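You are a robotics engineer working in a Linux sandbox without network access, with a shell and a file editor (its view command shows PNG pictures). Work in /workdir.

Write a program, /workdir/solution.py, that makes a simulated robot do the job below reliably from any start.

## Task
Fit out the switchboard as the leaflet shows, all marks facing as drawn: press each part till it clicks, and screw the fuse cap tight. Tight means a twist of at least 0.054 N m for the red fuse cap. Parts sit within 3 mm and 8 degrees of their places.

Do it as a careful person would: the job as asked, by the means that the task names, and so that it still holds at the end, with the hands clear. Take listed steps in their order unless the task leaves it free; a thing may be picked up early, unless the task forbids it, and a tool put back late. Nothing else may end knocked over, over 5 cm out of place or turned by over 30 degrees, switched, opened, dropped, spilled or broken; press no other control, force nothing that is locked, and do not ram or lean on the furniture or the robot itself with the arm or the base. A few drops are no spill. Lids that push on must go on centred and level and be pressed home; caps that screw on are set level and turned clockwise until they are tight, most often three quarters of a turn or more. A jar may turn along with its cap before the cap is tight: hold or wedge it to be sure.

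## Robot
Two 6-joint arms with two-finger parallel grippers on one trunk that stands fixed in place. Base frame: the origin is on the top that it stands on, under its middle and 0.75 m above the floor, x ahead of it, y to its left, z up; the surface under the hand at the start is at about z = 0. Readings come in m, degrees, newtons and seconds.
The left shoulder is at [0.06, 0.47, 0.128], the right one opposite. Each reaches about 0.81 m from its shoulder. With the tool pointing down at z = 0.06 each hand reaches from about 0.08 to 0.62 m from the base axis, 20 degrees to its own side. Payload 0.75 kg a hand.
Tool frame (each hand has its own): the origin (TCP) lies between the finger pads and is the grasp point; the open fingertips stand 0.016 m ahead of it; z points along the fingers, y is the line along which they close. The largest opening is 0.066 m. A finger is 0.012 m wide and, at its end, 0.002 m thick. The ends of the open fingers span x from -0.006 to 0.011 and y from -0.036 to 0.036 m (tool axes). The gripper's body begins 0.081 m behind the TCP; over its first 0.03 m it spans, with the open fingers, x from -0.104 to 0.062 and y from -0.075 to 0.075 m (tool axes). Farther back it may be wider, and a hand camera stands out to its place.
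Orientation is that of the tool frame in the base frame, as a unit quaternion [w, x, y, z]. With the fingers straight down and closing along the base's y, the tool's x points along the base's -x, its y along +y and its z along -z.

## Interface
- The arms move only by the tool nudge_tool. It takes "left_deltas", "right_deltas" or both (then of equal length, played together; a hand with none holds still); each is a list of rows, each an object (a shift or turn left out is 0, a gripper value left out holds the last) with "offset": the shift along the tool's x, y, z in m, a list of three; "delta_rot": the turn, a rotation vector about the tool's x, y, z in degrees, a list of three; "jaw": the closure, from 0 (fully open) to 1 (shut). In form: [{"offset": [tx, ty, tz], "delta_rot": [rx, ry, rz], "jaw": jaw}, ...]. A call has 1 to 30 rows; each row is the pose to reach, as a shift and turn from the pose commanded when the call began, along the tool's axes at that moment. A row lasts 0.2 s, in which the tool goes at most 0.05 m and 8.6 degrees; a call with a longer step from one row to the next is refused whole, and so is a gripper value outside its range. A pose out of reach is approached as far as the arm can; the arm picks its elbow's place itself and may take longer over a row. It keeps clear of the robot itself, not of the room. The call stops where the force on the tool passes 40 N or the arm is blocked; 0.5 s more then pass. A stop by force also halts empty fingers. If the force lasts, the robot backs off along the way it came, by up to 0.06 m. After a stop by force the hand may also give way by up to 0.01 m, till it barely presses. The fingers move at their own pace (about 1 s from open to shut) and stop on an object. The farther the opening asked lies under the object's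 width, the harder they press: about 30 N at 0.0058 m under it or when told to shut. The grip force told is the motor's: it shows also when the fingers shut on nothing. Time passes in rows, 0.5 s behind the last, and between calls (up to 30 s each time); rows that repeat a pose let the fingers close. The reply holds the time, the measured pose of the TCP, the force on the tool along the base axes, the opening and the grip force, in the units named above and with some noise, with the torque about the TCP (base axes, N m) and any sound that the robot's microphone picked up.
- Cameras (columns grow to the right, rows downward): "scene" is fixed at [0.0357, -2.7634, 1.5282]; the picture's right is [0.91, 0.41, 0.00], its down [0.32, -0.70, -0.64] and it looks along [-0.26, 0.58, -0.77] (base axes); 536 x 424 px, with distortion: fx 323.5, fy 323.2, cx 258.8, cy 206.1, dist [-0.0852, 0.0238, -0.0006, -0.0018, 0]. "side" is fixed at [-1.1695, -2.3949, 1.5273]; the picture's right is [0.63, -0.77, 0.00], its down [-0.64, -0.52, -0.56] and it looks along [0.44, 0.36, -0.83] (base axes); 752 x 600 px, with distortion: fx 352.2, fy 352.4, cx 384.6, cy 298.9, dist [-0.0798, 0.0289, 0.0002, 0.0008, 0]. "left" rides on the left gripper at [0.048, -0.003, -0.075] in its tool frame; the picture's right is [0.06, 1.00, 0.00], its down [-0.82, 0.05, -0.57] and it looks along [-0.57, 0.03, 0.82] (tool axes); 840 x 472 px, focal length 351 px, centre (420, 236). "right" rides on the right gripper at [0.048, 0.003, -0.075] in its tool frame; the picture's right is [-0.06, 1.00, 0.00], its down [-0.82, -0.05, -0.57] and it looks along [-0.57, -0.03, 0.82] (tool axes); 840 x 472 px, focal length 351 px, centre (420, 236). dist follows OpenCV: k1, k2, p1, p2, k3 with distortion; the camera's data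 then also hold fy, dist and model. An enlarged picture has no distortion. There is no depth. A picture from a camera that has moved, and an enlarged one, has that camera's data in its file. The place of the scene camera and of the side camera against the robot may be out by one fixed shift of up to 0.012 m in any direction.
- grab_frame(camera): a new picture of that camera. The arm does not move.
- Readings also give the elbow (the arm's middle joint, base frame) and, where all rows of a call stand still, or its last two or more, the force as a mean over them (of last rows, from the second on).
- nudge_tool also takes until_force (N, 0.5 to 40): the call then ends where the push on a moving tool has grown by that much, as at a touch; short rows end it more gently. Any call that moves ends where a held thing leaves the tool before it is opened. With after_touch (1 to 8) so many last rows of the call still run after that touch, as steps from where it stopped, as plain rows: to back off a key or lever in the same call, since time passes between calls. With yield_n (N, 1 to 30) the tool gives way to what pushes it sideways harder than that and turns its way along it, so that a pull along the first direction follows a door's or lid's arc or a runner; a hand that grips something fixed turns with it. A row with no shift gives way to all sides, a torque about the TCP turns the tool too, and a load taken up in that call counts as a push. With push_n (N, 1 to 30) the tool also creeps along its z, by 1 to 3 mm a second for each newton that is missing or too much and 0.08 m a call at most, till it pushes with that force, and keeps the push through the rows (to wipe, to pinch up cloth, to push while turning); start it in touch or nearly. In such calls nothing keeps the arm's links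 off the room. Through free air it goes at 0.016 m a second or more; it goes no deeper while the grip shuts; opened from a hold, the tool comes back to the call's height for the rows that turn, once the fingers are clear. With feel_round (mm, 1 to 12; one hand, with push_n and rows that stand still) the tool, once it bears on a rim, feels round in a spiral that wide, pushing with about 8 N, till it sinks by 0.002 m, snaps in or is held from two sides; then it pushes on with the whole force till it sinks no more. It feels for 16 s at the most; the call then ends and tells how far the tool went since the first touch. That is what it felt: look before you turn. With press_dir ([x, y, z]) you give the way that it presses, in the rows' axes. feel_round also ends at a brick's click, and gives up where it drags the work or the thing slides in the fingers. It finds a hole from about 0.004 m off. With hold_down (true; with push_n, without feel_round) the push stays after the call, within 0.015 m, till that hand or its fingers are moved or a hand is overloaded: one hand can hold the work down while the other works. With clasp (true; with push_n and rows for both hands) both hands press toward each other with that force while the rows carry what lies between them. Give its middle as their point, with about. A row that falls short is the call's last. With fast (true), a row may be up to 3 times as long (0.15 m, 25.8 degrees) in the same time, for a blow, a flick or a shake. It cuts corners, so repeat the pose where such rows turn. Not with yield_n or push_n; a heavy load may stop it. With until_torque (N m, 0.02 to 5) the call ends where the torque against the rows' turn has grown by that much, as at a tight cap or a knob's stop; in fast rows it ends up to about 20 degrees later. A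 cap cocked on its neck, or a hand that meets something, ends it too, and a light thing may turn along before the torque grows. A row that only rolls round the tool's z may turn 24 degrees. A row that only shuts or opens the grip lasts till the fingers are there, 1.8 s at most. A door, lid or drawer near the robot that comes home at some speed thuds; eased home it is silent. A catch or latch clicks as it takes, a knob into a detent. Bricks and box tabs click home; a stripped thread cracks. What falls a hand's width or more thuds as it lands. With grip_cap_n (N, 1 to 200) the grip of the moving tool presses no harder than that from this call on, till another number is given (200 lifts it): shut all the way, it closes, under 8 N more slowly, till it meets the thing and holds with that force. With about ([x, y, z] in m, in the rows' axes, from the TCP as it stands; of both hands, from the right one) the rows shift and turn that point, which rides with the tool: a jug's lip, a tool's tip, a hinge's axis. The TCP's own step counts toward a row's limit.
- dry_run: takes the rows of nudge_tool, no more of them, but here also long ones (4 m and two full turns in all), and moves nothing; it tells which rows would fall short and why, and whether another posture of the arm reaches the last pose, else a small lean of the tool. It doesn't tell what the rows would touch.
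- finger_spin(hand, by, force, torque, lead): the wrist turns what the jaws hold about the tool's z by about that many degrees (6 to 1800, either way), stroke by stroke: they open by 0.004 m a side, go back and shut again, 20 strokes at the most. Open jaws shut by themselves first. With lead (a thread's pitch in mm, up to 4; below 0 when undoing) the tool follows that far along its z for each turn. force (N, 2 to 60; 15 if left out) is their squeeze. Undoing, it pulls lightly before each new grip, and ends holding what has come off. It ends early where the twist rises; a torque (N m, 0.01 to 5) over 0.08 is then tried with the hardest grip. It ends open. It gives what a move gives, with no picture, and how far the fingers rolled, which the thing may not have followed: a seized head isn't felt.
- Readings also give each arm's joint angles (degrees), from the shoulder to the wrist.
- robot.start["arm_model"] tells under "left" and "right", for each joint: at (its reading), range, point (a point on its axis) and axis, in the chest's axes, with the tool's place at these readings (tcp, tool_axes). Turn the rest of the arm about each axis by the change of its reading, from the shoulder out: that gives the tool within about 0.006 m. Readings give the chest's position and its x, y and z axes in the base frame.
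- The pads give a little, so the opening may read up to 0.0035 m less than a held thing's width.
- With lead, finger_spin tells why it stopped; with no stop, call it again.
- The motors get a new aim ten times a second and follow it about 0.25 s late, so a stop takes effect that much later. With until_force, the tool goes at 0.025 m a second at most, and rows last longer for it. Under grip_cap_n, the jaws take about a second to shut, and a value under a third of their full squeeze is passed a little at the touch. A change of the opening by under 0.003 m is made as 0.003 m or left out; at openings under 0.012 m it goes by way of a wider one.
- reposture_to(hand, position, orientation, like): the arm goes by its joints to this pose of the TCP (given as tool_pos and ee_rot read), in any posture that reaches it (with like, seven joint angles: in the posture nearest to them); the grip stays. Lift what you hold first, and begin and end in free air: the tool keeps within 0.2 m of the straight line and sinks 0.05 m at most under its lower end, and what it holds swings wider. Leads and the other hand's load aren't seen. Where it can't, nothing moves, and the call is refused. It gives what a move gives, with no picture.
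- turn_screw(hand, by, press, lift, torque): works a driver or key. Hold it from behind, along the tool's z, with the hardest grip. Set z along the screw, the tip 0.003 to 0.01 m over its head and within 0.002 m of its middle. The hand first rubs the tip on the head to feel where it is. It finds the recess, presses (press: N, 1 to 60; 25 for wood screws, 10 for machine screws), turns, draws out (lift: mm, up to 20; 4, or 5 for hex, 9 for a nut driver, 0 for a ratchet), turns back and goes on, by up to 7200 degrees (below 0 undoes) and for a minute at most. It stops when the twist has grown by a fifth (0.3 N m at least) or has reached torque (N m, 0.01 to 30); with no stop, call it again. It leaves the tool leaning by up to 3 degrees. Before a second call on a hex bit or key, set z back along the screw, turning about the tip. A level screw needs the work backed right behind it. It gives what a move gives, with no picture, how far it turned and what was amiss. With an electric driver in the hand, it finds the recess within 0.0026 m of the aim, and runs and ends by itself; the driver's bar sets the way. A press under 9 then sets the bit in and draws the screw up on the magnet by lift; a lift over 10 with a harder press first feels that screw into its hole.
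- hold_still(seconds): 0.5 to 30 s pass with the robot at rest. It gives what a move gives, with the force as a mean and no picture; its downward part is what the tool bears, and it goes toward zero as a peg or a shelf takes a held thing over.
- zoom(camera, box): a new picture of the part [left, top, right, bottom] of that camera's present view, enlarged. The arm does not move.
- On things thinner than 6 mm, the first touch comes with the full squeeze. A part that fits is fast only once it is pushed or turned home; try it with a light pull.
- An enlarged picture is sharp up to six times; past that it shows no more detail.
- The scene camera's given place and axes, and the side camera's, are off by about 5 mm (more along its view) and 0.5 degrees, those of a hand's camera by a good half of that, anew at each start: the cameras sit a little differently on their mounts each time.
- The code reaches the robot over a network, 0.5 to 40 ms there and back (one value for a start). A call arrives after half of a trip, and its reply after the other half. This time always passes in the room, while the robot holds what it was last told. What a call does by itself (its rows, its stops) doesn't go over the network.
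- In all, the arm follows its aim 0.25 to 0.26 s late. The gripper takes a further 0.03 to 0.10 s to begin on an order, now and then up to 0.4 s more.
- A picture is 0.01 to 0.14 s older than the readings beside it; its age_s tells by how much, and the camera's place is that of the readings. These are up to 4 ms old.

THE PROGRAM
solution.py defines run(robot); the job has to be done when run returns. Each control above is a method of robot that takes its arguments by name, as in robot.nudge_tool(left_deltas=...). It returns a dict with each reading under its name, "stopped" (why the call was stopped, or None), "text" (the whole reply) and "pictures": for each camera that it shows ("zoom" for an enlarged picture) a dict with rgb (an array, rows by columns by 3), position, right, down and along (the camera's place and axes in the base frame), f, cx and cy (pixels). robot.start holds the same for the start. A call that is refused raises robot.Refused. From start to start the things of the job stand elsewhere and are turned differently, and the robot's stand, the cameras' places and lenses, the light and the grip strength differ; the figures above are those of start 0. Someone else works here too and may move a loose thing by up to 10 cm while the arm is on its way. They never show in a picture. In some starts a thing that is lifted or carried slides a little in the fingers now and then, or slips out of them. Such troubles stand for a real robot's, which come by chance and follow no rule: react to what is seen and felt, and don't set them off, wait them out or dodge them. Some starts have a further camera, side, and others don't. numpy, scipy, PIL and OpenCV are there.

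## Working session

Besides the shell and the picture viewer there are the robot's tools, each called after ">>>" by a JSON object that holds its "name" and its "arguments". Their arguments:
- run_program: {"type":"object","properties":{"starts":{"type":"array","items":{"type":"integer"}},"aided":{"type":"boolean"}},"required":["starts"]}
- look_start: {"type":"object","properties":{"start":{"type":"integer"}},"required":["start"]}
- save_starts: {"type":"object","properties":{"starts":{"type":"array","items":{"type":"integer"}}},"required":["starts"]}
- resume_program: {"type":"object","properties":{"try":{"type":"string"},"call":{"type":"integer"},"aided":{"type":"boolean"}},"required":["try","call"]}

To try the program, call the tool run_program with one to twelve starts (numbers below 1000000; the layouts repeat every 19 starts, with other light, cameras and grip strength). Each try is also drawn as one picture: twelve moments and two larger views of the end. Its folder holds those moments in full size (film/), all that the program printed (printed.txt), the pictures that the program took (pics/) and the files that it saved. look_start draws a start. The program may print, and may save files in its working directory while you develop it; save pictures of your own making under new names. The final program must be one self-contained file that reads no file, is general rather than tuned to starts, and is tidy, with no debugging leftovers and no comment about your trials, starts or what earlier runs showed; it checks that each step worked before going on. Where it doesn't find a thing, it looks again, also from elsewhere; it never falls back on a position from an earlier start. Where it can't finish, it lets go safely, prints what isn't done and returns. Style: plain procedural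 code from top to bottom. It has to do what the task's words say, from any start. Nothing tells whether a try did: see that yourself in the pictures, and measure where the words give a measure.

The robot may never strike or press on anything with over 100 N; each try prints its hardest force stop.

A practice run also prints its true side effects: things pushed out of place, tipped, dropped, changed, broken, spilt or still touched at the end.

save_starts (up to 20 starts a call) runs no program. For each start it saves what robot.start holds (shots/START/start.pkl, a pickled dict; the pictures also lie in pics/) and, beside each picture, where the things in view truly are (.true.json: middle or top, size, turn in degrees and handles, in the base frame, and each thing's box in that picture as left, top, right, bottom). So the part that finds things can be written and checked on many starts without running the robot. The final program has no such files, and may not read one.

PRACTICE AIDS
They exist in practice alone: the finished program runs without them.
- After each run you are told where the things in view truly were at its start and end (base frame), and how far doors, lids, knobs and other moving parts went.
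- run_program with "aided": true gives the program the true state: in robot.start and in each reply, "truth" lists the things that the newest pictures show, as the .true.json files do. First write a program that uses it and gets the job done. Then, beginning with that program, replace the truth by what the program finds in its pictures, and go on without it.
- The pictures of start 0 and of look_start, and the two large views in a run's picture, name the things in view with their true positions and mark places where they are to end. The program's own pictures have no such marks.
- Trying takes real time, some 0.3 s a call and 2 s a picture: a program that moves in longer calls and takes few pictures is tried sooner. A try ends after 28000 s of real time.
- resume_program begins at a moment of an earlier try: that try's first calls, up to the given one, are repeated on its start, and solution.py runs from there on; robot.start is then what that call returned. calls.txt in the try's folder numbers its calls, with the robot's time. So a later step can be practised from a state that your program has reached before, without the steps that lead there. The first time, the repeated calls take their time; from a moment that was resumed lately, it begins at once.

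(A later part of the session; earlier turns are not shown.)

```bash
cd /workdir; cat src/7_handling.py; sed -n 1,220p src/8_job.py
```

```text
# ---------------------------------------------------------------- choosing grasps

def fan(contact, closing, leans, width, cost=0.0):
    """Grasps that close along the y axis of a frame and lean about it; lean 0 comes from its top."""
    return [(shift(*contact) @ closing @ rot(Y, lean) @ DOWN @ inverse(GRIP_POINT), width, cost, abs(lean))
            for lean in leans]


def make_grip(fans, turns, rests):
    """The grasps of a family, the turns that leave its outline the same, and the ways to set it down."""
    poses, widths, costs, leans = map(np.array, zip(*sum(fans, [])))
    return Record(poses=poses, widths=widths, costs=costs, leans=leans, turns=np.array(turns), rests=np.array(rests))


ENDS, SIDES, FACES = rot(Z, 90), np.eye(4), rot(X, 90)
ALL_ROUND = range(-180, 180, 6)
FROM_BELOW = [lean for lean in ALL_ROUND if abs(lean) >= 114]
GRIPS = {
    "narrow": make_grip([fan((0, 0, 6.5), ENDS, ALL_ROUND, 45), fan((0, 0, -9), ENDS, FROM_BELOW, 36, 1),
                         fan((0, 0, 6.5), SIDES, range(-36, 37, 12), NARROW, 4),
                         fan((12, 0, 6), SIDES, range(42, 139, 12), NARROW, 4),
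                         fan((0, 0, -9), SIDES, range(-180, -140, 12), 19, 4),
                         fan((0, 0, -2), FACES, range(-180, 180, 15), 33, 8)],
                        rot(Z, [0, 180]), rot(X, [0, 84, -84, 180])),
    "wide": make_grip([fan((0, 0, 6.5), ENDS, ALL_ROUND, 45), fan((0, 0, -9), ENDS, FROM_BELOW, 39, 1)],
                      rot(Z, [0, 90, 180, 270]), rot(X, [0, 84, -84])),
    "knob": make_grip([fan((0, 0, 8), SIDES, ALL_ROUND, 28), fan((9, 0, 8), FACES, range(60, 121, 15), 16, 8)],
                      ANY_TURN, rot(Y, [0, 90, -90])),
    "cap": make_grip([fan((0, 0, 13), SIDES, ALL_ROUND, 20), fan((0, 0, 12), FACES, range(60, 121, 15), 24, 6)],
                     ANY_TURN, rot(Y, [0, 90, -90])),
    "link": make_grip([fan((0, 0, 10), SIDES, range(-96, 97, 6), 6)],
                      [*ANY_TURN, *ANY_TURN @ rot(X, 180)], rot(Y, [90, -90])),
    "cover": make_grip([fan((0, 0, 8.5), ENDS, range(-12, 13, 6), 32)], rot(Z, [0, 180]), [np.eye(4)])}
STANDOFF, PLAY = 45.0, 14.0


def strain(arm, T):
    """What it costs to work at tool poses: their slant and an awkward posture; infinite out of reach."""
    q, behind, above = (joints_for(arm, P) for P in (T, T @ shift(z=-STANDOFF), shift(z=STANDOFF + 8) @ T))
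    slant = angle_between(T[..., :3, 2], -UP)
    cost = (slant / 30) ** 2 + (np.maximum(slant - 48, 0) / 5) ** 2 + (np.maximum(52 - q[..., 2], 0) / 8) ** 2 \
        + (np.maximum(q[..., 2] - 135, 0) / 5) ** 2 + (np.maximum(35 - q[..., 4], 0) / 10) ** 2 \
        + (q[..., 3] / 90) ** 2 + (q[..., 5] / 170) ** 4
    return np.where(in_range(q) & in_range(behind) & in_range(above) & (slant < 64), cost, np.inf)


def crowding(room):
    return np.where(room > -3, np.maximum(3.0 - room, 0) ** 3 / 2, np.inf)


def working_cost(arm, T, widths, things, plays=(PLAY, PLAY / 2)):
    """The strain at tool poses and the cost of coming close to things there; also how wide to open."""
    cost = strain(arm, T)
    widths = np.broadcast_to(widths, cost.shape)
    opening = widths.astype(float)
    for width in np.unique(widths[np.isfinite(cost)]):
        chosen = np.isfinite(cost) & (widths == width)
        q = joints_for(arm, T[chosen][:, None] @ shift(z=[0, -15, -STANDOFF]))
        costs = [crowding(clearance(arm, q, width + play, things, 4).min(-1)) + 5 * i for i, play in enumerate(plays)]
        cost[chosen] += np.min(costs, 0)
        opening[chosen] += np.array(plays)[np.argmin(costs, 0)]
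    return cost, opening


def rest_poses(part):
    """Poses in which a part can be set down on free, level ground within easy reach."""
    shape, rests = KINDS[part.name].shape, GRIPS[family_of(part)].rests
    spots = np.c_[np.transpose(grid(np.arange(-230, 121, 15.0), np.arange(-400, 401, 15.0))), np.zeros(24 * 54)]
    spots[:, 2] = ground_at(spots)
    level = np.ptp(ground_at(spots[:, None] + 30 * rot(Z, np.arange(0, 360, 45))[:, :3, 0]), axis=1) == 0
    things = [b for b in obstacles(but=part) if b is not TABLE and b is not BOARD]
    room = distance_to(things, spots[:, None] + 15 * UP, far=75)
    chosen = []
    for side in (-1, -1, 0, 0, 1, 1):
        ideal = job.arms[0].base[:3, 3] + [185 + 45 * abs(side), 210 * side, 0]
        cost = length(spots - ideal) + 4 * (75 - room) + 1e4 * (~level | (room < 40) | (spots[:, 2] > BOARD_TOP))
        chosen.append(spots[(cost + sum(1e3 * (length(spots - c) < 50) for c in chosen)).argmin()])
    lying = [shift(z=-apply(T, shape.corners)[:, 2].min()) @ T for T in rests @ shift(*-shape.middle)]
    return np.array([shift(*spot) @ rot(Z, yaw) @ T for spot in chosen for yaw in range(0, 360, 20) for T in lying])


def shunning(T):
    """What it costs to repeat a grasp that has failed."""
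    return sum(15.0 * ((length(T[..., :3, 3] - failed[:3, 3]) < 15) & (T[..., :3, 2] @ failed[:3, 2] > 0.97)
                       & (abs(T[..., :3, 1] @ failed[:3, 1]) > 0.9)) for failed in job.failures)


def plan_move(part, goal):
    """The grasp to take a part with, and its next pose: the goal, or a rest from which a better grasp is had."""
    grip, things = GRIPS[family_of(part)], obstacles(but=part)
    grasps, rests, marked = grip.turns[:, None] @ grip.poses, rest_poses(part), KINDS[part.name].marked
    upright = (grip.leans <= (54 if part.name == "fuse link" else 12)) & (grip.costs == 0)
    picking, opening = np.stack([working_cost(arm, part.pose @ grasps, grip.widths, things) for arm in job.arms], 1)
    picking += grip.costs + shunning(part.pose @ grasps)
    fitting = np.full(picking.shape, np.inf)
    fitting[..., upright] = (grip.leans[upright] / 8) ** 2 + 2 * np.array([
        working_cost(arm, goal @ grasps[:, upright], grip.widths[upright], things, [4])[0] for arm in job.arms])
    at_rest = rests[:, None] @ grip.poses
    resting = np.array([strain(arm, at_rest) for arm in job.arms]) + ground_cost(at_rest, rests, grip) + grip.costs
    finish, checked = fitting.min(1), set()
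    direct = np.broadcast_to(fitting if marked else finish[:, None], fitting.shape)
    while True:
        holding = finish
        for step in range(3):
            onward = (resting + holding[:, None]).min((0, 2)) + 12
            holding = np.minimum(finish, (resting + onward[:, None]).min(1))
        relaying = resting + onward[:, None]
        total = picking + np.minimum(direct, relaying.min(1)[:, None])
        a, t, g = np.unravel_index(total.argmin(), total.shape)
        if not np.isfinite(total[a, t, g]):
            return None
        move = Record(arm=job.arms[a], grasp=grasps[t, g], width=grip.widths[g], opening=opening[a, t, g],
                      origin=part.pose, final=direct[a, t, g] <= relaying[a, :, g].min())
        if move.final:
            move.target = goal if marked else goal @ grip.turns[fitting[a, :, g].argmin()] @ inverse(grip.turns[t])
            return move
        move.target, stops = rests[relaying[a, :, g].argmin()] @ inverse(grip.turns[t]), []
        while not stops or len(stops) < 8 and holding[a, g] < finish[a, g]:
            p = relaying[a, :, g].argmin()
            stops.append((a, p))
            a, g = np.unravel_index((resting[:, p] + holding).argmin(), holding.shape)
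            stops.append((a, p))
        if checked.issuperset(stops):
            return move
        for a, p in set(stops) - checked:
            resting[a, p] = working_cost(job.arms[a], at_rest[p], grip.widths, things)[0] + grip.costs
        checked.update(stops)


def ground_cost(T, rests, grip):
    """What it costs to come close to the ground with each grasp at each rest."""
    count = len(grip.rests)
    hands = np.array([hand_points(min(width + PLAY, OPEN)) for width in grip.widths])
    height = (apply(T[:count], hands[..., :3])[..., 2] - hands[..., 3]).min(-1) - ground_at(rests[:1, :3, 3])
    return np.tile(crowding(height), (len(rests) // count, 1))


# ---------------------------------------------------------------- taking and setting down

def gap_to(arm, T):
    return difference(tool_pose(arm), T)[:3]


def review(part, view, slack):
    """Measures a loose part anew. Tells how far its outline lies from where it was thought to, or None."""
    seen = view and (locate_cover([view], part) if part.name == "cover" else recognise(view, middle_of(part), 12, part))
    note_seen("review", middle_of(part), view, seen)
    if not convincing(seen, slack + 0.05):
        return None
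    steps = difference(seen.pose @ GRIPS[family_of(part)].turns, part.pose)
    vars(part).update(vars(seen))
    return length(steps * [1, 1, 1, 0.4, 0.4, 0.4]).min()


def approach(part, goal, slack):
    """Brings a hand before a part and makes sure that it still lies there. Gives the move, or None.

    From there the camera may see the part too flat or half hidden; then it is measured from above."""
    distance, span = (260, None) if part.name == "cover" else (160, 90)
    trusted = False
    for look in range(6):
        move = plan_move(part, goal)
        note("plan", part.name, *([move.arm.name, move.width, move.opening, move.final] if move else ["NONE"]))
        if not move:
            job.failures.append(shift(*middle_of(part)))
            return None
        if not travel(move.arm, joints_for(move.arm, part.pose @ move.grasp @ shift(z=-STANDOFF)), OPEN):
            job.failures.append(part.pose @ move.grasp)
            return None
        if trusted:
            return move
        change = review(part, photograph(move.arm, middle_of(part), span), slack)
        if change is not None and length(difference(part.pose, move.origin)) < 3:
            return move
        if change is None and review(part, look_at(middle_of(part), distance, span), slack) is None:
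            break
        trusted = change is None or change < 3 + look or look == 4
    search_near(middle_of(part), slack + 0.05)
    return None


def pick_up(part, move, slack):
    """Grips a part and lifts it. Where the fingers meet something or miss it, looks over the spot anew."""
    arm, T = move.arm, part.pose @ move.grasp
    move_straight(arm, T @ shift(z=-25), width=move.opening)
    move_straight(arm, T, 50)
    settle(arm, T, 1.0)
    note("at grasp", gap_to(arm, T), arm.force)
    if length(gap_to(arm, T)) < 4:
        set_jaws(arm, 0)
        note("gripped", arm.width, job.last[arm.name + "_finger_force"])
    if not -4.5 < arm.width - move.width < 3:
        note("   !! grasp failed")
        job.failures.append(T)
        set_jaws(arm, move.opening)
        move_straight(arm, T @ shift(z=-STANDOFF))
        search_near(middle_of(part), slack + 0.05)
        return False
    job.supports, part.in_stand = job.supports + support_of(part), False
    arm.held, arm.grip, arm.in_hand = part, arm.width, inverse(tool_pose(arm)) @ part.pose
    arm.in_hand[1, 3] = inverse(move.grasp)[1, 3]
    move_straight(arm, shift(z=STANDOFF) @ tool_pose(arm))
    return True


def fit_held(arm, views):
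    """The likeliest seat of the held part in the fingers, how far that is from the last one, and the edges found."""
    shape = KINDS[arm.held.name].shape
    scale = scale_at(views[0], GRIP_POINT[:3, 3])
    reaches = (12, 6, 3) if arm.held.name == "cover" else [r * scale for r in (2, 1, 0.5, 0.3)]
    slips = [(x, 0, 0) for x in (-6, -3, 0, 3, 6)] + [(0, z, 0) for z in (-4, -2, 2, 4, 6, 9)] \
        + [(0, 0, turn) for turn in (-30, -20, -10, 10, 20, 30)]
    fits = []
    for x, z, turn in slips:
        guess = GRIP_POINT @ shift(x, 0, z) @ rot(Y, turn) @ inverse(GRIP_POINT) @ arm.in_hand
        T = fit(views, shape, guess, reaches, (4, 1.5, 0.3, 2, 10, 3))[0]
        evidence, share = np.mean([edge_evidence(view, shape, T) for view in views], 0)
        slip = abs(difference(T @ inverse(arm.in_hand) @ GRIP_POINT, GRIP_POINT)) @ [1.2, 1.2, 0.5, 0.3, 0.2, 0.3]
        fits.append((evidence - slip, T, slip, share))
    return max(fits, key=lambda f: f[0])[1:]


def measure_held(arm):
    """Fits the part in the fingers; if it seems to have slid, also before another background. Tells if it was found."""
    views, shape = [], KINDS[arm.held.name].shape
    for look in range(2):
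        if look:
            move_straight(arm, shift(z=8) @ tool_pose(arm) @ shift(y=14))
        middle = apply(tool_pose(arm) @ arm.in_hand, shape.middle[None])[0]
        views.append(photograph(arm, middle, None if arm.held.name == "cover" else 75))
        views[-1].pose = arm.mount
        T, slip, share = fit_held(arm, views)
        note("in hand", difference(T, arm.in_hand), share, slip, view=views[-1], shape=shape, T=T)
        if share > 0.45 and slip < 3:
            break
    if share > 0.35:
        arm.in_hand = T
    return share > 0.35


def workable(arm, T):
    return np.isfinite(working_cost(arm, T[None], round(arm.width), obstacles(), [4])[0][0])


def let_go(arm, opening):
    T = tool_pose(arm)
    arm.held.pose, arm.held = T @ arm.in_hand, None
    set_jaws(arm, opening)
    move_straight(arm, T @ shift(z=-STANDOFF))


def set_down(move, place):
    """Lays the held part down at a pose, or as near to it as the part's seat in the fingers allows."""
    arm, part = move.arm, move.arm.held
    there = travel(arm, joints_for(arm, shift(z=30) @ place @ move.grasp))
    if not holds(arm):
        return
    measure_held(arm)
    T = place @ inverse(arm.in_hand)
    if not there or not workable(arm, T):
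        corners = apply(tool_pose(arm) @ arm.in_hand, KINDS[part.name].shape.corners)
        T = shift(z=-distance_to(obstacles(), corners, far=150.0)) @ tool_pose(arm)
    move_straight(arm, T, 50)
    settle(arm, T, 1.2)
    note("set down", gap_to(arm, T), arm.force, arm.width)
    if holds(arm):
        let_go(arm, move.width + PLAY)


def look_for_dropped(move, slack):
    """Where a part has slipped out of the fingers, looks for it under the hand: beside the case, then on it."""
    arm, part = move.arm, move.arm.held
    if not part:
        return
    note("   !! dropped", part.name, tool_pose(arm)[:3, 3])
    forget([part])
    kin = len([other for other in job.parts if family_of(other) == family_of(part)])
    arm.held, part.pose, part.flat, part.rivals = None, tool_pose(arm) @ arm.in_hand, False, []
    if length((part.pose - move.target)[:2, 3]) < 10:
        part.pose = shift(z=2) @ move.target
    move_straight(arm, shift(z=30) @ tool_pose(arm))
    if part.name == "cover":
        add_part(part)
        return
    search_near(middle_of(part), slack + 0.05)
    if len([other for other in job.parts if family_of(other) == family_of(part)]) <= kin \
            and distance_to([CASE_BOX], part.pose[None, :3, 3] * [1, 1, 0]) < 40:
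        search_case(part, slack)


# ---------------------------------------------------------------- fitting parts

def locate_case(arm):
    """Follows the case, which has some play between its cleats."""
    view = photograph(arm)
    v, u, _ = render(view, KINDS[arm.held.name].shape, tool_pose(arm) @ arm.in_hand)
    view.free[v, u] = 0
    view.free = cv2.erode(view.free, np.ones((7, 7)))
    T, share, _ = max((fit([view], job.built, job.case, reaches, (3, 3, 0.3, 0.1, 0.1, 1))
                       for reaches in ((6, 3, 2), (24, 12, 6, 3, 2))), key=lambda f: f[1])
    note("case", difference(T, CASE), share, view=view, shape=job.built, T=T)
    if share > 0.3:
        job.case = shift(*T[:2, 3], CASE_TOP) @ rot(Z, difference(T, CASE)[5])
        for part in job.parts:
            if part.seat is not None:
                part.pose = job.case @ part.seat


def press(arm, force, seconds, **options):
    """Pushes straight down. A firm push is aimed the way the soft joints give, so that it doesn't drift sideways."""
    T, way = tool_pose(arm), -UP
    if force > 10:
        rates = tool_pose(arm, arm.q + np.eye(6) / 10)[:, :3, 3] - T[:3, 3]
        way = unit(rates.T @ (GIVE * (rates @ way)))
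        way = unit(np.r_[way[:2] * min(1, 0.4 / length(way[:2])), -0.92])
    stay(arm, round(5 * seconds), push_n=force, press_dir=(way @ T[:3, :3]).tolist(), **options)


def lower_in(move, high, low, aim, blocked):
    """Lines the held part up over its seat and lowers it, feeling for the way where it lands on a rim.

    The numbers are heights over the seat: to measure at, to line up at, to aim at, and that of the rim.
    Gives the pose of the tool with the part seated, or None."""
    arm, clicks = move.arm, job.clicks
    for attempt in range(4):
        if not travel(arm, joints_for(arm, shift(z=high) @ job.case @ move.seat @ inverse(arm.in_hand))) \
                or not measure_held(arm):
            return None
        locate_case(arm)
        T = job.case @ move.seat @ inverse(arm.in_hand)
        if not workable(arm, shift(z=low) @ T):
            return None
        move_straight(arm, shift(z=low) @ T, 45)
        settle(arm, shift(z=low) @ T, 0.6)
        note("hover", gap_to(arm, shift(z=low) @ T), arm.force, arm.q)
        if holds(arm) and length(gap_to(arm, shift(z=low) @ T)) < 3:
            move_straight(arm, shift(z=aim) @ T, 25)
            note("down", gap_to(arm, T), arm.force)
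            if holds(arm) and gap_to(arm, T)[2] > blocked:
                press(arm, 8, 1, feel_round=3)
                note("   !! felt", gap_to(arm, T), arm.force)
        if not holds(arm):
            return None
        if gap_to(arm, T)[2] < blocked or job.clicks > clicks:
            return T
        move_straight(arm, shift(z=high) @ T)
    return None


def mark_fitted(part, seat):
    part.seat, part.pose = seat, job.case @ seat
    job.built = make_shape(job.built.solids + [prism(s.outline, s.z0, s.z1, s.paint, seat @ s.pose, s.fillet, s.smooth)
                                               for s in KINDS[part.name].shape.solids if s.level > 0], 4)
    return True
```

```bash
cd /workdir; sed -n 221,460p src/8_job.py; cat dev/log.py; cat mk.sh
```

```text
def press_with_tips(move, part, top, spread):
    """Presses a part that was let go home with the ends of the fingers. Tells whether it sits."""
    arm, clicks, height = move.arm, job.clicks, np.inf
    tips = move.grasp.copy()
    tips[:3, 3] = top * UP
    T = job.case @ move.seat @ tips @ shift(-3, 0, -16.5)
    for attempt in range(3):
        if not travel(arm, joints_for(arm, shift(z=22) @ T), spread):
            break
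        settle(arm, shift(z=22) @ T, 1.0)
        move_straight(arm, shift(z=3) @ T, 25)
        note("tips", gap_to(arm, T), arm.force)
        if gap_to(arm, T)[2] > 7.5:
            press(arm, 6, 1, feel_round=2)
        if gap_to(arm, T)[2] < 7.5:
            press(arm, 28, 3)
        height = gap_to(arm, T)[2]
        note("pressed", gap_to(arm, T), arm.force, job.clicks - clicks)
        move_straight(arm, shift(z=35) @ T)
        if job.clicks > clicks:
            return mark_fitted(part, move.seat)
    return abs(height) < 2.5 and mark_fitted(part, move.seat)


def fit_module(move):
    """Sets a module in and presses it till it clicks: in the grip first, then with the ends of the fingers."""
    arm, part, clicks = move.arm, move.arm.held, job.clicks
    T = lower_in(move, 42, 21.5, 6, 14)
    if T is None:
        return False
    for force in (19, 27):
        if job.clicks <= clicks:
            press(arm, force, 2.4)
            note("pushed", force, gap_to(arm, T), arm.force, job.clicks - clicks)
    let_go(arm, move.width + 8)
    return mark_fitted(part, move.seat) if job.clicks > clicks else press_with_tips(move, part, 12, 39)


def fit_knob(move):
    """A firm push would turn the knob in the grip: it is let go on its shaft, and pressed if it points right."""
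    arm, part, clicks = move.arm, move.arm.held, job.clicks
    if lower_in(move, 32, 12, 0, 5) is None:
        return False
    let_go(arm, move.width + 8)
    if job.clicks > clicks:
        return mark_fitted(part, move.seat)
    seat = job.case @ move.seat
    view = photograph(arm, seat[:3, 3] + 10 * UP, 70)
    seen, share, _ = max((fit([view], KINDS["knob"].shape, seat @ shift(z=z) @ rot(Z, turn), (12, 6, 3),
                              (0.5, 0.5, 3, 3, 3, 10)) for z in (1, 5) for turn in (-10, 0, 10)), key=lambda f: f[1])
    note("knob set", difference(seen, seat), share, view=view, shape=KINDS["knob"].shape, T=seen)
    if share > 0.5 and abs(difference(seen, seat)[5]) > 4.5:
        part.pose = seen
        return False
    return press_with_tips(move, part, 16, 14)


def shove_cover(side):
    """Pushes one end of the cover up to the modules with the fingertips; if its other end rides on them, it drops."""
    arm = job.arms[side < 0]
    T = job.case @ shift(0, 115 * side, 2.5) @ rot(Z, 90 * side) @ DOWN @ shift(-9.3, 0, -16.5)
    if travel(arm, joints_for(arm, T @ shift(-28, 0, -35)), 10):
        move_straight(arm, T @ shift(x=-28))
        settle(arm, T @ shift(x=-28), 1.0)
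        move_straight(arm, T, 25)
        note("   !! shoved", side, gap_to(arm, T), arm.force)
        move_straight(arm, T @ shift(-12, 0, -40))


def fit_cover(move):
    """The fingers have no room down between the modules, so the cover drops its last bit."""
    part = move.arm.held
    if lower_in(move, 18, 6.5, -2, 0.5) is None:
        return False
    let_go(move.arm, move.width + 6)
    move.seat = shift(z=-COVER_DROP) @ move.seat
    if press_with_tips(move, part, 8, 8):
        return True
    shove_cover(-1)
    shove_cover(1)
    return press_with_tips(move, part, 8, 8)


def fit_link(move):
    """Only the bore lets the link sink to its full depth."""
    arm, part = move.arm, move.arm.held
    T = lower_in(move, 36, 19, 1, 5.5)
    if T is None:
        return False
    press(arm, 5, 2)
    note("pushed", gap_to(arm, T), arm.force)
    if not holds(arm) or gap_to(arm, T)[2] > 3:
        move_straight(arm, shift(z=36) @ T)
        return False
    let_go(arm, move.width + 8)
    return mark_fitted(part, move.seat)


def fit_cap(move):
    """Sets the cap on its neck and turns it, stroke by stroke, till it withstands a twist well over that asked."""
    arm, part = move.arm, move.arm.held
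    T = lower_in(move, 38, 23, -1, 2.5)
    if T is None:
        return False
    press(arm, 5, 1.6)
    note("pushed", gap_to(arm, T), arm.force)
    start, roll = tool_pose(arm), arm.q[5]
    axis = shift(*(start @ arm.in_hand)[:2, 3])

    def rolling(end):
        return joints_for(arm, axis @ rot(Z, roll - np.linspace(arm.q[5], end, 30)) @ inverse(axis) @ start)

    for stroke in range(8):
        if arm.q[5] > 120:
            path = rolling(-150)
            set_jaws(arm, 32)
            follow(arm, path)
            settle(arm, tool_pose(arm, path[-1]))
            set_jaws(arm, 0)
        follow(arm, rolling(145), until_torque=0.15)
        note("turned", arm.q[5], job.stop[:20], arm.moment * 100, arm.force, arm.width, tool_pose(arm)[2, 3])
        if "torque" in job.stop or arm.moment[2] > 0.15:
            follow(arm, rolling(arm.q[5] + 20))
            note("twist", arm.q[5], arm.moment * 100, arm.force, arm.width)
            if arm.moment[2] > 0.13 and holds(arm):
                let_go(arm, 32)
                return mark_fitted(part, shift(z=-2.5) @ move.seat)
        if not holds(arm):
            break
    move_straight(arm, shift(z=38) @ T)
    return False


# ---------------------------------------------------------------- the job

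COVER_DROP = 10.0
FITTINGS = {"narrow": fit_module, "wide": fit_module, "cover": fit_cover, "link": fit_link, "cap": fit_cap,
            "knob": fit_knob}
FAR_ROW = ["white switch"] * 6 + ["regulator"]
NEAR_ROW = ["lamp", "fuse holder", "blank", "bell push", "charging port", "red switch", "outlet"]
STEPS = [(name, shift(ROW_X, y)) for name, y in zip(FAR_ROW, SLOT_Y)] \
    + [(name, shift(-ROW_X, y)) for name, y in zip(NEAR_ROW, SLOT_Y)] \
    + [("cover", shift(z=COVER_DROP)), ("fuse link", shift(-ROW_X, SLOT_Y[1], 19)),
       ("fuse cap", shift(-ROW_X, SLOT_Y[1], 15)), ("knob", shift(ROW_X, SLOT_Y[6], 12))]


def take_stock():
    """Searches the bench, at least twice over, until there is a part for every step."""
    wanted = [KINDS[name].family for name, _ in STEPS]
    for sweep in range(4):
        search_bench(0.07 * sweep)
        found = [family_of(part) for part in job.parts]
        checkpoint("sweep %d: %d parts" % (sweep, len(found)))
        if sweep and all(found.count(family) >= wanted.count(family) for family in wanted):
            return


def choose(name):
    """The loose part that is likeliest to be the named one and easiest to take, or None."""
    def cost(part):
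        failures = sum(length(T[:3, 3] - middle_of(part)) < 25 for T in job.failures)
        return part.doubts[name] + 10 * failures + 0.01 * angle_between(part.pose[:3, 2], UP) - 0.001 * part.pose[1, 3]

    return min((part for part in loose_parts() if name in part.doubts), key=cost, default=None)


def could_be(part, name, slack):
    return part is not None and part.doubts[name] < 40 + 600 * slack


def find(name, slack):
    """Chooses a part, searching the bench anew while none looks like the named one."""
    for sweep in range(3):
        if could_be(choose(name), name, slack):
            break
        if sweep:
            forget(loose_parts())
        note("   !! searching bench for", name)
        search_bench(slack + 0.07 * (sweep + 1))
    return choose(name) if could_be(choose(name), name, slack + 0.1) else None


def make_room(part, slack):
    """Sets aside the nearest neighbour of a part that can't be reached."""
    for other in parts_near(middle_of(part), 80)[1:]:
        move = other.name not in ("cover", "fuse link") and approach(other, rest_poses(other)[0], slack)
        if move and pick_up(other, move, slack):
            set_down(move, move.target)
            look_for_dropped(move, slack)
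            return
    search_near(middle_of(part), slack + 0.05)


def install(name, seat):
    """Finds a part, turns it over as need be, and fits it. Tells whether it sits."""
    checkpoint("==== " + name)
    for attempt in range(20):
        slack = 0.01 * attempt
        part = find(name, slack)
        if not part:
            return False
        move = approach(part, job.case @ seat, slack)
        if not move:
            if choose(name) is part and not plan_move(part, job.case @ seat):
                make_room(part, slack)
            continue
        if choose(name) is not part and part.name != name or not could_be(part, name, slack):
            continue
        if not pick_up(part, move, slack):
            continue
        move.seat = inverse(job.case) @ move.target
        if move.final and holds(move.arm) and FITTINGS[family_of(part)](move):
            return True
        if holds(move.arm):
            set_down(move, move.origin if move.final else move.target)
        look_for_dropped(move, slack)
    return False


def run(robot):
    job.robot, job.case, job.built = robot, CASE, CASE_SHAPE
    job.parts, job.failures, job.clicks, job.searches = [], [], 0, 0
    job.arms = [make_arm("left", 1), make_arm("right", -1)]
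    job.supports = [box((-230, 230), (-600, 420), (0, 36))]  # stands in for the parts until they are found
    done = 0
    if all(calibrate(arm) for arm in job.arms):
        job.supports = []
        take_stock()
        while done < len(STEPS) and install(*STEPS[done]):
            done += 1
    for arm in job.arms:
        travel(arm, HOME, OPEN)
    left = [name for name, _ in STEPS[done:]]
    print("Not done: " + ", ".join(left) if left else "All parts are fitted and the fuse cap is tight.")


import pickle, time, re, traceback, resource
np.set_printoptions(precision=1, suppress=True, linewidth=200)
LOG, NOTES = [], []
_make_view, _run = make_view, run
def snap(arm): return dict(name=arm.name, q=arm.q.copy(), width=arm.width, cal=arm.calibration.copy(), nominal=arm.nominal_mount)
def log_reply(control, kw, r):
    job.time = r['time_s']; job.last = r; job.calls = getattr(job, 'calls', 0) + 1
    LOG.append(('act', control, kw, {k: v for k, v in r.items() if k not in ('pictures', 'text')}))
    extra = [l for l in r['text'].split('\n') if not re.match(r'(left|right)[_ ]|time_s|chest|head pan|heard: snap$', l)]
    if r['stopped'] or extra: note('   !!', control, str(r['stopped'])[:110], str([l for l in extra if not l.startswith(('stop', 'the call'))])[:140])
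def make_view(arm, picture):
    v = _make_view(arm, picture); v.index = len(LOG); job.calls = getattr(job, 'calls', 0) + 1
    LOG.append(('view', snap(arm), {k: (cv2.imencode('.jpg', x[:, :, ::-1], [1, 93])[1] if k == 'rgb' else x) for k, x in picture.items()}, getattr(job, 'tag', None), getattr(job, 'time', 0)))
    return v
def note(*words, view=None, shape=None, T=None):
    text = ' '.join('%.2f' % w if isinstance(w, float) else str(w) for w in words)
    NOTES.append('%d %.0f %s%s' % (getattr(job, 'calls', 0), getattr(job, 'time', 0), text, ' #%d' % view.index if view else ''))
    if view: LOG.append(('drawn', view.index, text, edge_pixels(view, shape, T)[1] if shape else np.zeros((0, 2)), pixels_of(view, apply(T, shape.middle[None]))[0] if shape else None))
def note_seen(word, point, view, part):
    if not view: return note(word, 'no view', point)
    if not part: return note(word, 'nothing', point, view=view)
    note(word, part.name, middle_of(part), 't%.0f' % angle_between(part.pose[:3, 2], UP), 'd%.1f' % length((middle_of(part) - point)[:2]), part.share, 'e%.0f' % getattr(part, 'evidence', 0), sorted(round(d) for d in part.doubts.values())[1:2], view=view, shape=KINDS[part.name].shape, T=part.pose)
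def save_log():
    pickle.dump(LOG, open('log.pkl', 'wb')); open('notes.txt', 'w').write('\n'.join(NOTES) + '\n')
def checkpoint(label=''):
    note('checkpoint', label, 'rss %d' % (resource.getrusage(0).ru_maxrss // 1024)); open('notes.txt', 'w').write('\n'.join(NOTES) + '\n')
    pickle.dump({k: v for k, v in vars(job).items() if k not in ('robot', 'last')}, open('state_%d.pkl' % job.calls, 'wb'))
def restore(robot, path):
    vars(job).update(pickle.load(open(path, 'rb'))); job.robot = robot; job.last = robot.start
def run(robot):
    try: _run(robot)
    except Exception: note('   !! CRASH', traceback.format_exc()); raise
    finally: save_log()
def final_check():
    """dev only: pictures of the finished work"""
    built = [p for p in job.parts if p.seat is not None]
    job.supports = job.supports + [box((-80, 80), (-118, 118), (0, 100))]
    for y in (-60, 60):
        v = look_at(np.array([0, y, 70.0]), 190, 170)
        note("final", view=v)
    for arm in job.arms: travel(arm, HOME, OPEN)
def run(robot):
    try: _run(robot); final_check()
    except Exception: note('   !! CRASH', traceback.format_exc()); raise
    finally: save_log()
#!/bin/bash
# mk.sh dev [extra files]  -> logging build;  mk.sh final -> clean build
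cd /workdir
if [ "$1" = final ]; then cat src/[1-8]*.py | grep -vE '^\s*(note|note_seen|checkpoint|log_reply)\(' > solution.py
else shift; cat src/[1-8]*.py dev/log.py "$@" > solution.py; fi
python3 -m pyflakes solution.py 2>/dev/null; python3 -c "import ast;ast.parse(open('solution.py').read())"; wc -l solution.py
```

```bash
cd /workdir; ls runs/023_start112 runs/023_start112/pics | head -60; cat dev/hist.py; cat dev/show.py; python3 dev/hist.py 023_start112 0 89 | cut -c1-230
```

```text
runs/023_start112:
calls.txt
film
film.png
log.pkl
notes.txt
pics
printed.txt
solution.py

runs/023_start112/pics:
000_left.json
000_left.png
000_right.json
000_right.png
000_scene.json
000_scene.png
000_side.json
000_side.png
006_left.json
006_left.png
008_left.json
008_left.png
011_left.json
011_left.png
013_left.json
013_left.png
016_left.json
016_left.png
020_left.json
020_left.png
023_left.json
023_left.png
025_left.json
025_left.png
028_left.json
028_left.png
030_left.json
030_left.png
034_right.json
034_right.png
037_right.json
037_right.png
039_right.json
039_right.png
042_right.json
042_right.png
044_right.json
044_right.png
047_right.json
047_right.png
049_right.json
049_right.png
052_right.json
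052_right.png
054_right.json
054_right.png
066_right.json
066_right.png
069_right.json
# usage: hist.py run first last  -> commanded vs reached, per call
exec(open('/workdir/dev/lab.py').read())
L=load(sys.argv[1]+'*');a,b=int(sys.argv[2]),int(sys.argv[3]);n=0;cmd={};np.set_printoptions(precision=1)
for e in L:
    if e[0] not in('act','view'): continue
    n+=1
    if e[0]=='view':
        if a<=n<=b: print(n,'view',L.index(e) if 0 else '')
        continue
    k=e[2]
    for arm in job.arms:
        read_arm(arm,e[3]);h=arm.name;mine=False
        if e[1]=='reposture_to' and k['hand']==h:
            w,x,y,z=k['orientation'];cmd[h]=shift(*np.multiply(k['position'],1000));cmd[h][:3,:3]=Rotation.from_quat([x,y,z,w]).as_matrix();mine=True
        if h+'_deltas' in k:
            r=k[h+'_deltas'][-1];cmd[h]=cmd[h]@moved(np.eye(4),np.r_[np.multiply(r['offset'],1000),r['delta_rot']]);mine=True
        if k.get('hand')==h: mine=True
        if mine and a<=n<=b:
            q=solve_links(arm,cmd[h]);print(n,e[3]['time_s'],e[1][:5],h[0],len(k.get(h+'_deltas',[])),'at',(tool_pose(arm)@GRIP_POINT)[:3,3],'q',arm.q.round(),'lag',(q+sag(arm,q)-arm.q),'F',np.round(e[3][h+'_ft_force']),'w',round(arm.width,1),{x:y for x,y in k.items() if 'deltas' not in x and x not in('hand','position','orientation')} or '',e[3]['stopped'] or '')
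# usage: show.py run index... | show.py run pattern  -> v/a.jpg
import sys, pickle, glob, re, cv2, numpy as np
L = pickle.load(open(glob.glob(f'/workdir/runs/{sys.argv[1]}*/log.pkl')[0], 'rb'))
args = sys.argv[2:]; full = 'full' in args; args = [a for a in args if a != 'full']; raw = 'raw' in args; args = [a for a in args if a != 'raw']
D = {e[1]: e for e in L if e[0] == 'drawn'}
idx = [int(a) for a in args] if args[0].isdigit() else [i for i, e in D.items() if re.search(args[0], e[2])][int(args[1]) if len(args) > 1 else 0:][:int(args[2]) if len(args) > 2 else 24]
ims = []
for i in idx:
    im = cv2.imdecode(L[i][2]['rgb'], 1); e = D.get(i)
    if e and not raw:
        for x, y in e[3]:
            if abs(x) < 5000 and abs(y) < 5000: cv2.circle(im, (int(x * 16), int(y * 16)), 16, (0, 255, 0), -1, cv2.LINE_AA, 4)
    h, w = im.shape[:2]
    if not full:
        c = int(np.clip(e[4][0] if e and e[4] is not None else w / 2, h / 2, w - h / 2)); im = im[:, c - h // 2:c - h // 2 + h]; s = 260 if len(idx) > 8 else 380; im = cv2.resize(im, (s, s), interpolation=cv2.INTER_AREA)
    else: im = cv2.resize(im, (630, 354) if len(idx) < 5 else (480, 270), interpolation=cv2.INTER_AREA)
    im = np.ascontiguousarray(im[::-1, ::-1])
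    for col, t in (((0, 0, 0), 3), ((0, 255, 255), 1)): cv2.putText(im, f'{i} ' + (e[2][:34] if e else ''), (3, 13), 0, 0.42, col, t)
    ims.append(im)
cols = min(len(ims), (2 if len(idx) < 5 else 3) if full else (6 if len(idx) > 8 else 4))
while len(ims) % cols: ims.append(ims[0] * 0)
cv2.imwrite('/workdir/v/a.jpg', np.vstack([np.hstack(ims[i:i + cols]) for i in range(0, len(ims), cols)]), [1, 88])
1 0.8 repos r 0 at [  -7.2 -261.5  190.7] q [ 49.  -1.  78.  -0. 104.  49.] lag [ 0.  -0.5 -0.   0.1 -0.2  0. ] F [-2. -2. -2.] w 65.9 {'like': [49.1, -1.1, 0.0, 78.3, 0.1, 104.1, 48.8]} 
2 3.5 nudge r 11 at [  -5.6 -405.4  168.5] q [  0. -25.  95.  -0.  95.  -0.] lag [-0.  -0.5  0.1  0.2  0.   0. ] F [1. 0. 2.] w 65.9  
3 4.2 repos l 0 at [-50.5  62.9 221.1] q [-63.  36.  34.  -0. 111. -63.] lag [-0.   0.1  0.   0.1 -0.3  0. ] F [-3.  9. -4.] w 65.9 {'like': [63.2, 36.6, 0.0, 34.3, 0.2, 110.4, 62.8]} 
4 7.4 nudge l 13 at [-22.7 147.  219.6] q [-56.  18.  65.   0.  97.   4.] lag [ 0.3 -0.4  0.1 -0.1  0.2  0.4] F [ 2. -5.  3.] w 65.9  
5 view 
6 10.8 nudge l 13 at [-16.5 155.2 227.1] q [-63.  21.  62.  19. 103.  60.] lag [-0.  -0.1  0.2 -0.  -0.1  0.3] F [ 0. -2.  1.] w 65.9  
7 view 
8 13.7 nudge l 10 at [-73.3  53.7 217.3] q [-83.  21.  71.  41.  84.  62.] lag [-0.1  0.3 -0.3  0.   0.2  0.1] F [1. 0. 0.] w 65.9  
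9 view 
10 16.8 nudge l 11 at [ 12.3  54.8 174.1] q [-59.  44.  29.   1. 106.  59.] lag [ 0.1  0.1  0.3 -0.1 -0.5  0.2] F [-6.  8. -3.] w 65.9  
11 view 
12 20.2 nudge l 13 at [-29.1  95.3 150.3] q [-66.   3. 110.  26.  31.  65.] lag [ 0.1 -0.1  0.  -0.1  0.3  0.2] F [ 1. -4. -0.] w 65.9  
13 view 
14 27.0 nudge l 30 at [-28.9  94.6 151. ] q [-49.   6. 104. -37.  44. -59.] lag [ 0.2  0.4 -0.3 -0.3 -0.3 -0.2] F [-3.  3. -0.] w 65.9  
15 27.7 nudge l 1 at [-27.5  94.6 151. ] q [-49.   6. 104. -37.  44. -59.] lag [-0.  -0.1  0.2 -0.4 -0.3  0.5] F [-0.  0.  0.] w 65.9  
16 view 
17 32.3 nudge l 19 at [ 65.   58.5 152.6] q [ -40.   47.   39.  -39.   96. -166.] lag [ 0.2  0.6 -0.3 -0.2 -0.1 -0.2] F [-9.  7. -1.] w 65.9  
18 view 
19 36.8 nudge l 18 at [-66.8  58.  146.7] q [ -73.    6.  106.   31.   35. -155.] lag [-0.2 -0.4  0.2  0.   0.1 -0.3] F [ 1. -2.  0.] w 65.9  
20 view 
21 39.8 nudge l 11 at [-39.6   0.5 164.9] q [ -73.   38.   45.   20.   90. -163.] lag [ 0.  -0.   0.2 -0.   0.  -0.3] F [ 2. -5.  2.] w 65.9  
22 view 
23 42.2 nudge l 8 at [ -0.6  41.  169.9] q [ -56.   25.   67.  -11.   72. -146.] lag [ 0.2 -0.5  0.2 -0.3  0.1  0.2] F [ 3. -5.  1.] w 65.9  
24 view 
25 46.8 nudge l 19 at [-13.8 509.1 323.5] q [ -0. -25.  95.  -0.  95.  -0.] lag [ 0.   0.   0.1  0.2 -0.1  0.3] F [1. 0. 0.] w 65.9  
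26 50.7 nudge r 17 at [ 64.9 -89.6 221.9] q [ 60.  34.  38.  -0. 108.  -1.] lag [-0.   0.1 -0.7  0.   0.   0.2] F [-3. -6. -3.] w 65.9  
27 view 
28 53.4 nudge r 9 at [  48.  -138.6  181.8] q [45. 21. 63. 19. 97. 14.] lag [-0.  -0.5 -0.3  0.1  0.4  0.1] F [ 1.  1. -0.] w 65.9  
29 view 
30 55.7 nudge r 7 at [  28.7 -166.1  122.6] q [47.  5. 89. 14. 73. 12.] lag [-0.  -0.6  0.   0.2  0.2 -0.3] F [1. 0. 1.] w 65.9  
31 view 
32 58.7 nudge r 11 at [  32.8 -107.3  184.2] q [ 75.  20.  64. -19.  91.  10.] lag [ 0.  -0.2 -0.3 -0.  -0.  -0.2] F [-0. -1.  0.] w 65.9  
33 view 
34 62.1 nudge r 13 at [  7.7  -1.8 207.6] q [ 92.  38.  46. -40.  96. -36.] lag [ 0.1 -0.5  0.5 -0.2 -0.5  0.1] F [ 1. -4. -2.] w 65.9  
35 view 
36 65.5 nudge r 13 at [-36.2   9.9 197.1] q [ 93.  21.  68. -31.  65. -84.] lag [ 0.3 -0.7 -0.  -0.   0.2  0.1] F [1. 4. 1.] w 65.9  
37 view 
38 68.1 nudge r 9 at [ 43.5  13.9 195.2] q [ 74.  35.  44.  -9.  83. -80.] lag [-0.2  0.1 -0.7  0.1  0.3 -0.1] F [0. 0. 0.] w 65.9  
39 view 
40 70.7 nudge r 9 at [104.7  17.9 162.4] q [ 55.  52.  25.  20. 100. -95.] lag [ 0.2  0.1  0.2 -0.1 -0.2 -0. ] F [-6. -9. -3.] w 65.9  
41 view 
42 74.3 nudge r 14 at [-64.6  73.8 147.5] q [  93.   53.   27.  -21.  100. -123.] lag [-0.1  0.1 -1.1 -0.   0.6 -0.3] F [0. 6. 0.] w 65.9  
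43 view 
44 75.5 nudge r 13 at [-69.1  68.6 140.3] q [  94.   51.   32.  -21.   98. -124.] lag [ 21.2 -35.1  58.3 -20.8 -33.6 -18.1] F [-1.  6. -0.] w 65.9  
45 76.3 repos r 0 at [-68.9  67.2 139.1] q [  94.   51.   32.  -21.   98. -124.] lag [-0.   0.1 -0.4  0.1 -0.   0.1] F [  1. -10.  -2.] w 65.9 {'like': [94.1, 51.6, 0.0, 31.7, -21.4, 97.5, -123.9]} 
46 78.0 nudge r 6 at [-69.3  66.2 171.6] q [  94.   52.   24.  -22.  104. -126.] lag [-0.   0.3 -0.3 -0.  -0.2 -0.3] F [  1. -11.  -2.] w 65.9  
47 78.7 nudge r 13 at [-68.6  65.6 162.1] q [  94.   52.   27.  -22.  102. -126.] lag [ 21.1 -35.6  63.2 -20.1 -38.1 -16.2] F [-1.  9.  0.] w 65.9  
48 79.5 repos r 0 at [-68.6  67.1 160.9] q [  94.   52.   27.  -22.  102. -126.] lag [ 0.  -0.2  0.1 -0.1  0.3  0.2] F [-0.  8.  1.] w 65.9 {'like': [94.2, 52.3, 0.0, 26.3, -22.1, 102.3, -126.1]} 
49 81.2 nudge r 6 at [-68.4  62.8 187.6] q [  94.   53.   20.  -23.  107. -128.] lag [-0.   1.2 -2.9 -0.1  1.5 -0.4] F [-1.  4.  1.] w 65.9  
50 81.9 nudge r 13 at [-68.4  63.9 184.2] q [  94.   53.   21.  -23.  107. -129.] lag [ 20.8 -37.   69.5 -19.  -43.2 -13.4] F [1. 8. 1.] w 65.9  
51 82.7 repos r 0 at [-68.8  62.5 183.9] q [  94.   53.   21.  -23.  107. -129.] lag [-0.   0.2 -0.4 -0.1 -0.1  0. ] F [ 1. -9. -2.] w 65.9 {'like': [94.4, 53.5, 0.0, 20.3, -23.1, 107.2, -128.7]} 
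52 84.4 nudge r 6 at [-68.3  58.7 205.3] q [  94.   55.   14.  -24.  112. -131.] lag [ 0.  -1.   0.9  0.1 -0.6 -0.1] F [ 0. -3. -2.] w 65.9  
53 view 
54 87.6 nudge r 12 at [-26.8 -19.5 205.2] q [  69.   12.   75.   17.   58. -148.] lag [-0.2 -0.9  0.4  0.3 -0.2 -0.4] F [ 1.  1. -1.] w 65.9  
55 view 
56 90.2 nudge r 9 at [-75.7   4.5 184.5] q [  83.   25.   59.    3.   78. -160.] lag [-0.  -0.4  0.   0.1 -0.1 -0.2] F [-0.  0. -0.] w 65.9  
57 view 
58 92.4 nudge r 7 at [-101.9   19.4  159.2] q [  96.   31.   57.  -15.   80. -147.] lag [ 0.3 -0.3  0.1 -0.3 -0.2  0.3] F [ 0. -3. -1.] w 65.9  
59 view 
60 97.6 nudge r 22 at [105.  -41.8 167.2] q [ 53.  32.  53.  12.  80. -71.] lag [-0.1 -0.4 -0.   0.2  0.   0.1] F [-0. -0. -1.] w 65.9  
61 view 
62 100.2 nudge r 9 at [ 77.4 -85.8 174.3] q [ 62.  20.  65.  -6.  76. -31.] lag [ 0.1 -1.   0.2  0.1  0.   0.3] F [5. 8. 3.] w 65.9  
63 view 
64 104.4 nudge r 17 at [ -50.9 -157.   126.7] q [ 82.  -2.  93. -12.  73.  81.] lag [ 0.1 -0.5 -0.   0.  -0.1  0.1] F [ 1. -1. -1.] w 65.9  
65 view 
66 106.7 nudge r 9 at [-104.4 -108.7  130.8] q [100.  16.  78. -20.  89. 126.] lag [ 1.4  1.  -1.6 -0.4  1.6  3. ] F [ 2. -6. -2.] w 65.9  
67 view 
68 108.3 nudge r 9 at [-112.4  -70.   141.7] q [ 99.  29.  61. -16. 100. 137.] lag [  0.2  11.4 -14.7   3.1   8.6  16. ] F [  4. -18.   0.] w 65.9  
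69 109.1 repos r 0 at [-112.2  -70.6  141.7] q [ 98.  29.  62. -16. 100. 137.] lag [ 0.1  0.  -0.1 -0.1 -0.1 -0. ] F [ 2. -4.  1.] w 65.9 {'like': [98.6, 29.4, 0.0, 61.4, -16.5, 100.0, 137.1]} 
70 110.8 nudge r 6 at [-112.6  -70.2  168.7] q [ 99.  30.  56. -17. 105. 136.] lag [ 0.1 -0.2 -0.4 -0.2  0.2 -0.3] F [-0. -2. -1.] w 65.9  
71 111.7 nudge r 7 at [-114.6  -66.7  166.2] q [ 98.  31.  54. -16. 107. 138.] lag [ 0.3  9.4 -7.7  2.7  2.  15.5] F [  4. -14.   0.] w 65.9  
72 112.5 repos r 0 at [-114.2  -67.5  166.2] q [ 98.  31.  54. -16. 107. 138.] lag [-0.  -0.  -0.   0.1 -0.2 -0.1] F [ 2. -7. -1.] w 65.9 {'like': [98.5, 31.4, 0.0, 54.4, -16.2, 106.5, 137.6]} 
73 114.2 nudge r 6 at [-115.   -66.5  194.5] q [ 98.  32.  48. -17. 112. 136.] lag [ 0.  -0.3  0.  -0.1 -0.2 -0.2] F [ 2. -7. -3.] w 65.9  
74 115.1 nudge r 6 at [-116.1  -61.9  188.6] q [ 98.  34.  47. -16. 112. 138.] lag [ 0.3  7.  -0.5  2.9 -3.8 15.2] F [  4. -15.   1.] w 65.9  
75 115.9 repos r 0 at [-115.7  -62.6  188.9] q [ 98.  34.  47. -16. 113. 138.] lag [ 0.   0.  -0.   0.1 -0.2  0.1] F [ 2. -1.  1.] w 65.9 {'like': [98.5, 33.8, 0.0, 47.2, -16.4, 112.3, 137.8]} 
76 117.6 nudge r 6 at [-116.1  -62.4  216.3] q [ 98.  35.  40. -17. 118. 136.] lag [ 0.1  0.1 -0.6 -0.1  0.3 -0.2] F [ 1. -6. -2.] w 65.9  
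77 view 
78 120.5 nudge r 10 at [-60.7 -55.2 193.2] q [ 69.  33.  48.  19. 108. 131.] lag [-0.2 -0.7  0.1 -0.1 -0.  -0.3] F [-1. -1. -2.] w 65.9  
79 view 
80 123.3 nudge r 10 at [-35.3 -65.5 199. ] q [ 53.  19.  69.  39.  88. 140.] lag [-0.  -0.9  0.4  0.2 -0.  -0. ] F [4. 7. 2.] w 65.9  
81 view 
82 125.2 nudge l 5 at [-13.7 510.4 321.8] q [ -0. -25.  95.   0.  95.  -0.] lag [ 0.1 -0.2  0.  -0.3 -0.3  0.2] F [-2.  1. -2.] w 65.9  
83 129.7 nudge r 20 at [  -5.7 -403.9  168. ] q [  0. -25.  95.   0.  95.   0.] lag [-0.2 -0.3  0.1 -0.1 -0.1 -0.3] F [ 1. -0.  1.] w 65.9  
84 133.2 nudge r 15 at [   3.5 -163.9  164. ] q [ 53.  19.  68.  11. 103.  51.] lag [-0.  -0.4  0.   0.  -0.1  0.1] F [ 0.  0. -1.] w 65.9  
85 view 
86 135.4 nudge r 8 at [  3.1 -44.5 164.6] q [ 64.  39.  45.  13. 105.  63.] lag [-0.  -0.3  0.1  0.  -0.3  0.1] F [-4. -8. -4.] w 65.9  
87 view 
88 137.0 nudge l 5 at [-13.8 509.6 323.7] q [ -0. -25.  95.   0.  95.  -0.] lag [ 0.2  0.1  0.1 -0.2 -0.   0.2] F [-0. -0. -0.] w 65.9  
89 141.3 nudge r 19 at [  -5.6 -404.   168.5] q [  0. -25.  95.  -0.  95.   0.] lag [-0.3 -0.1  0.1  0.1  0.  -0.1] F [-1.  1.  1.] w 65.9  
```

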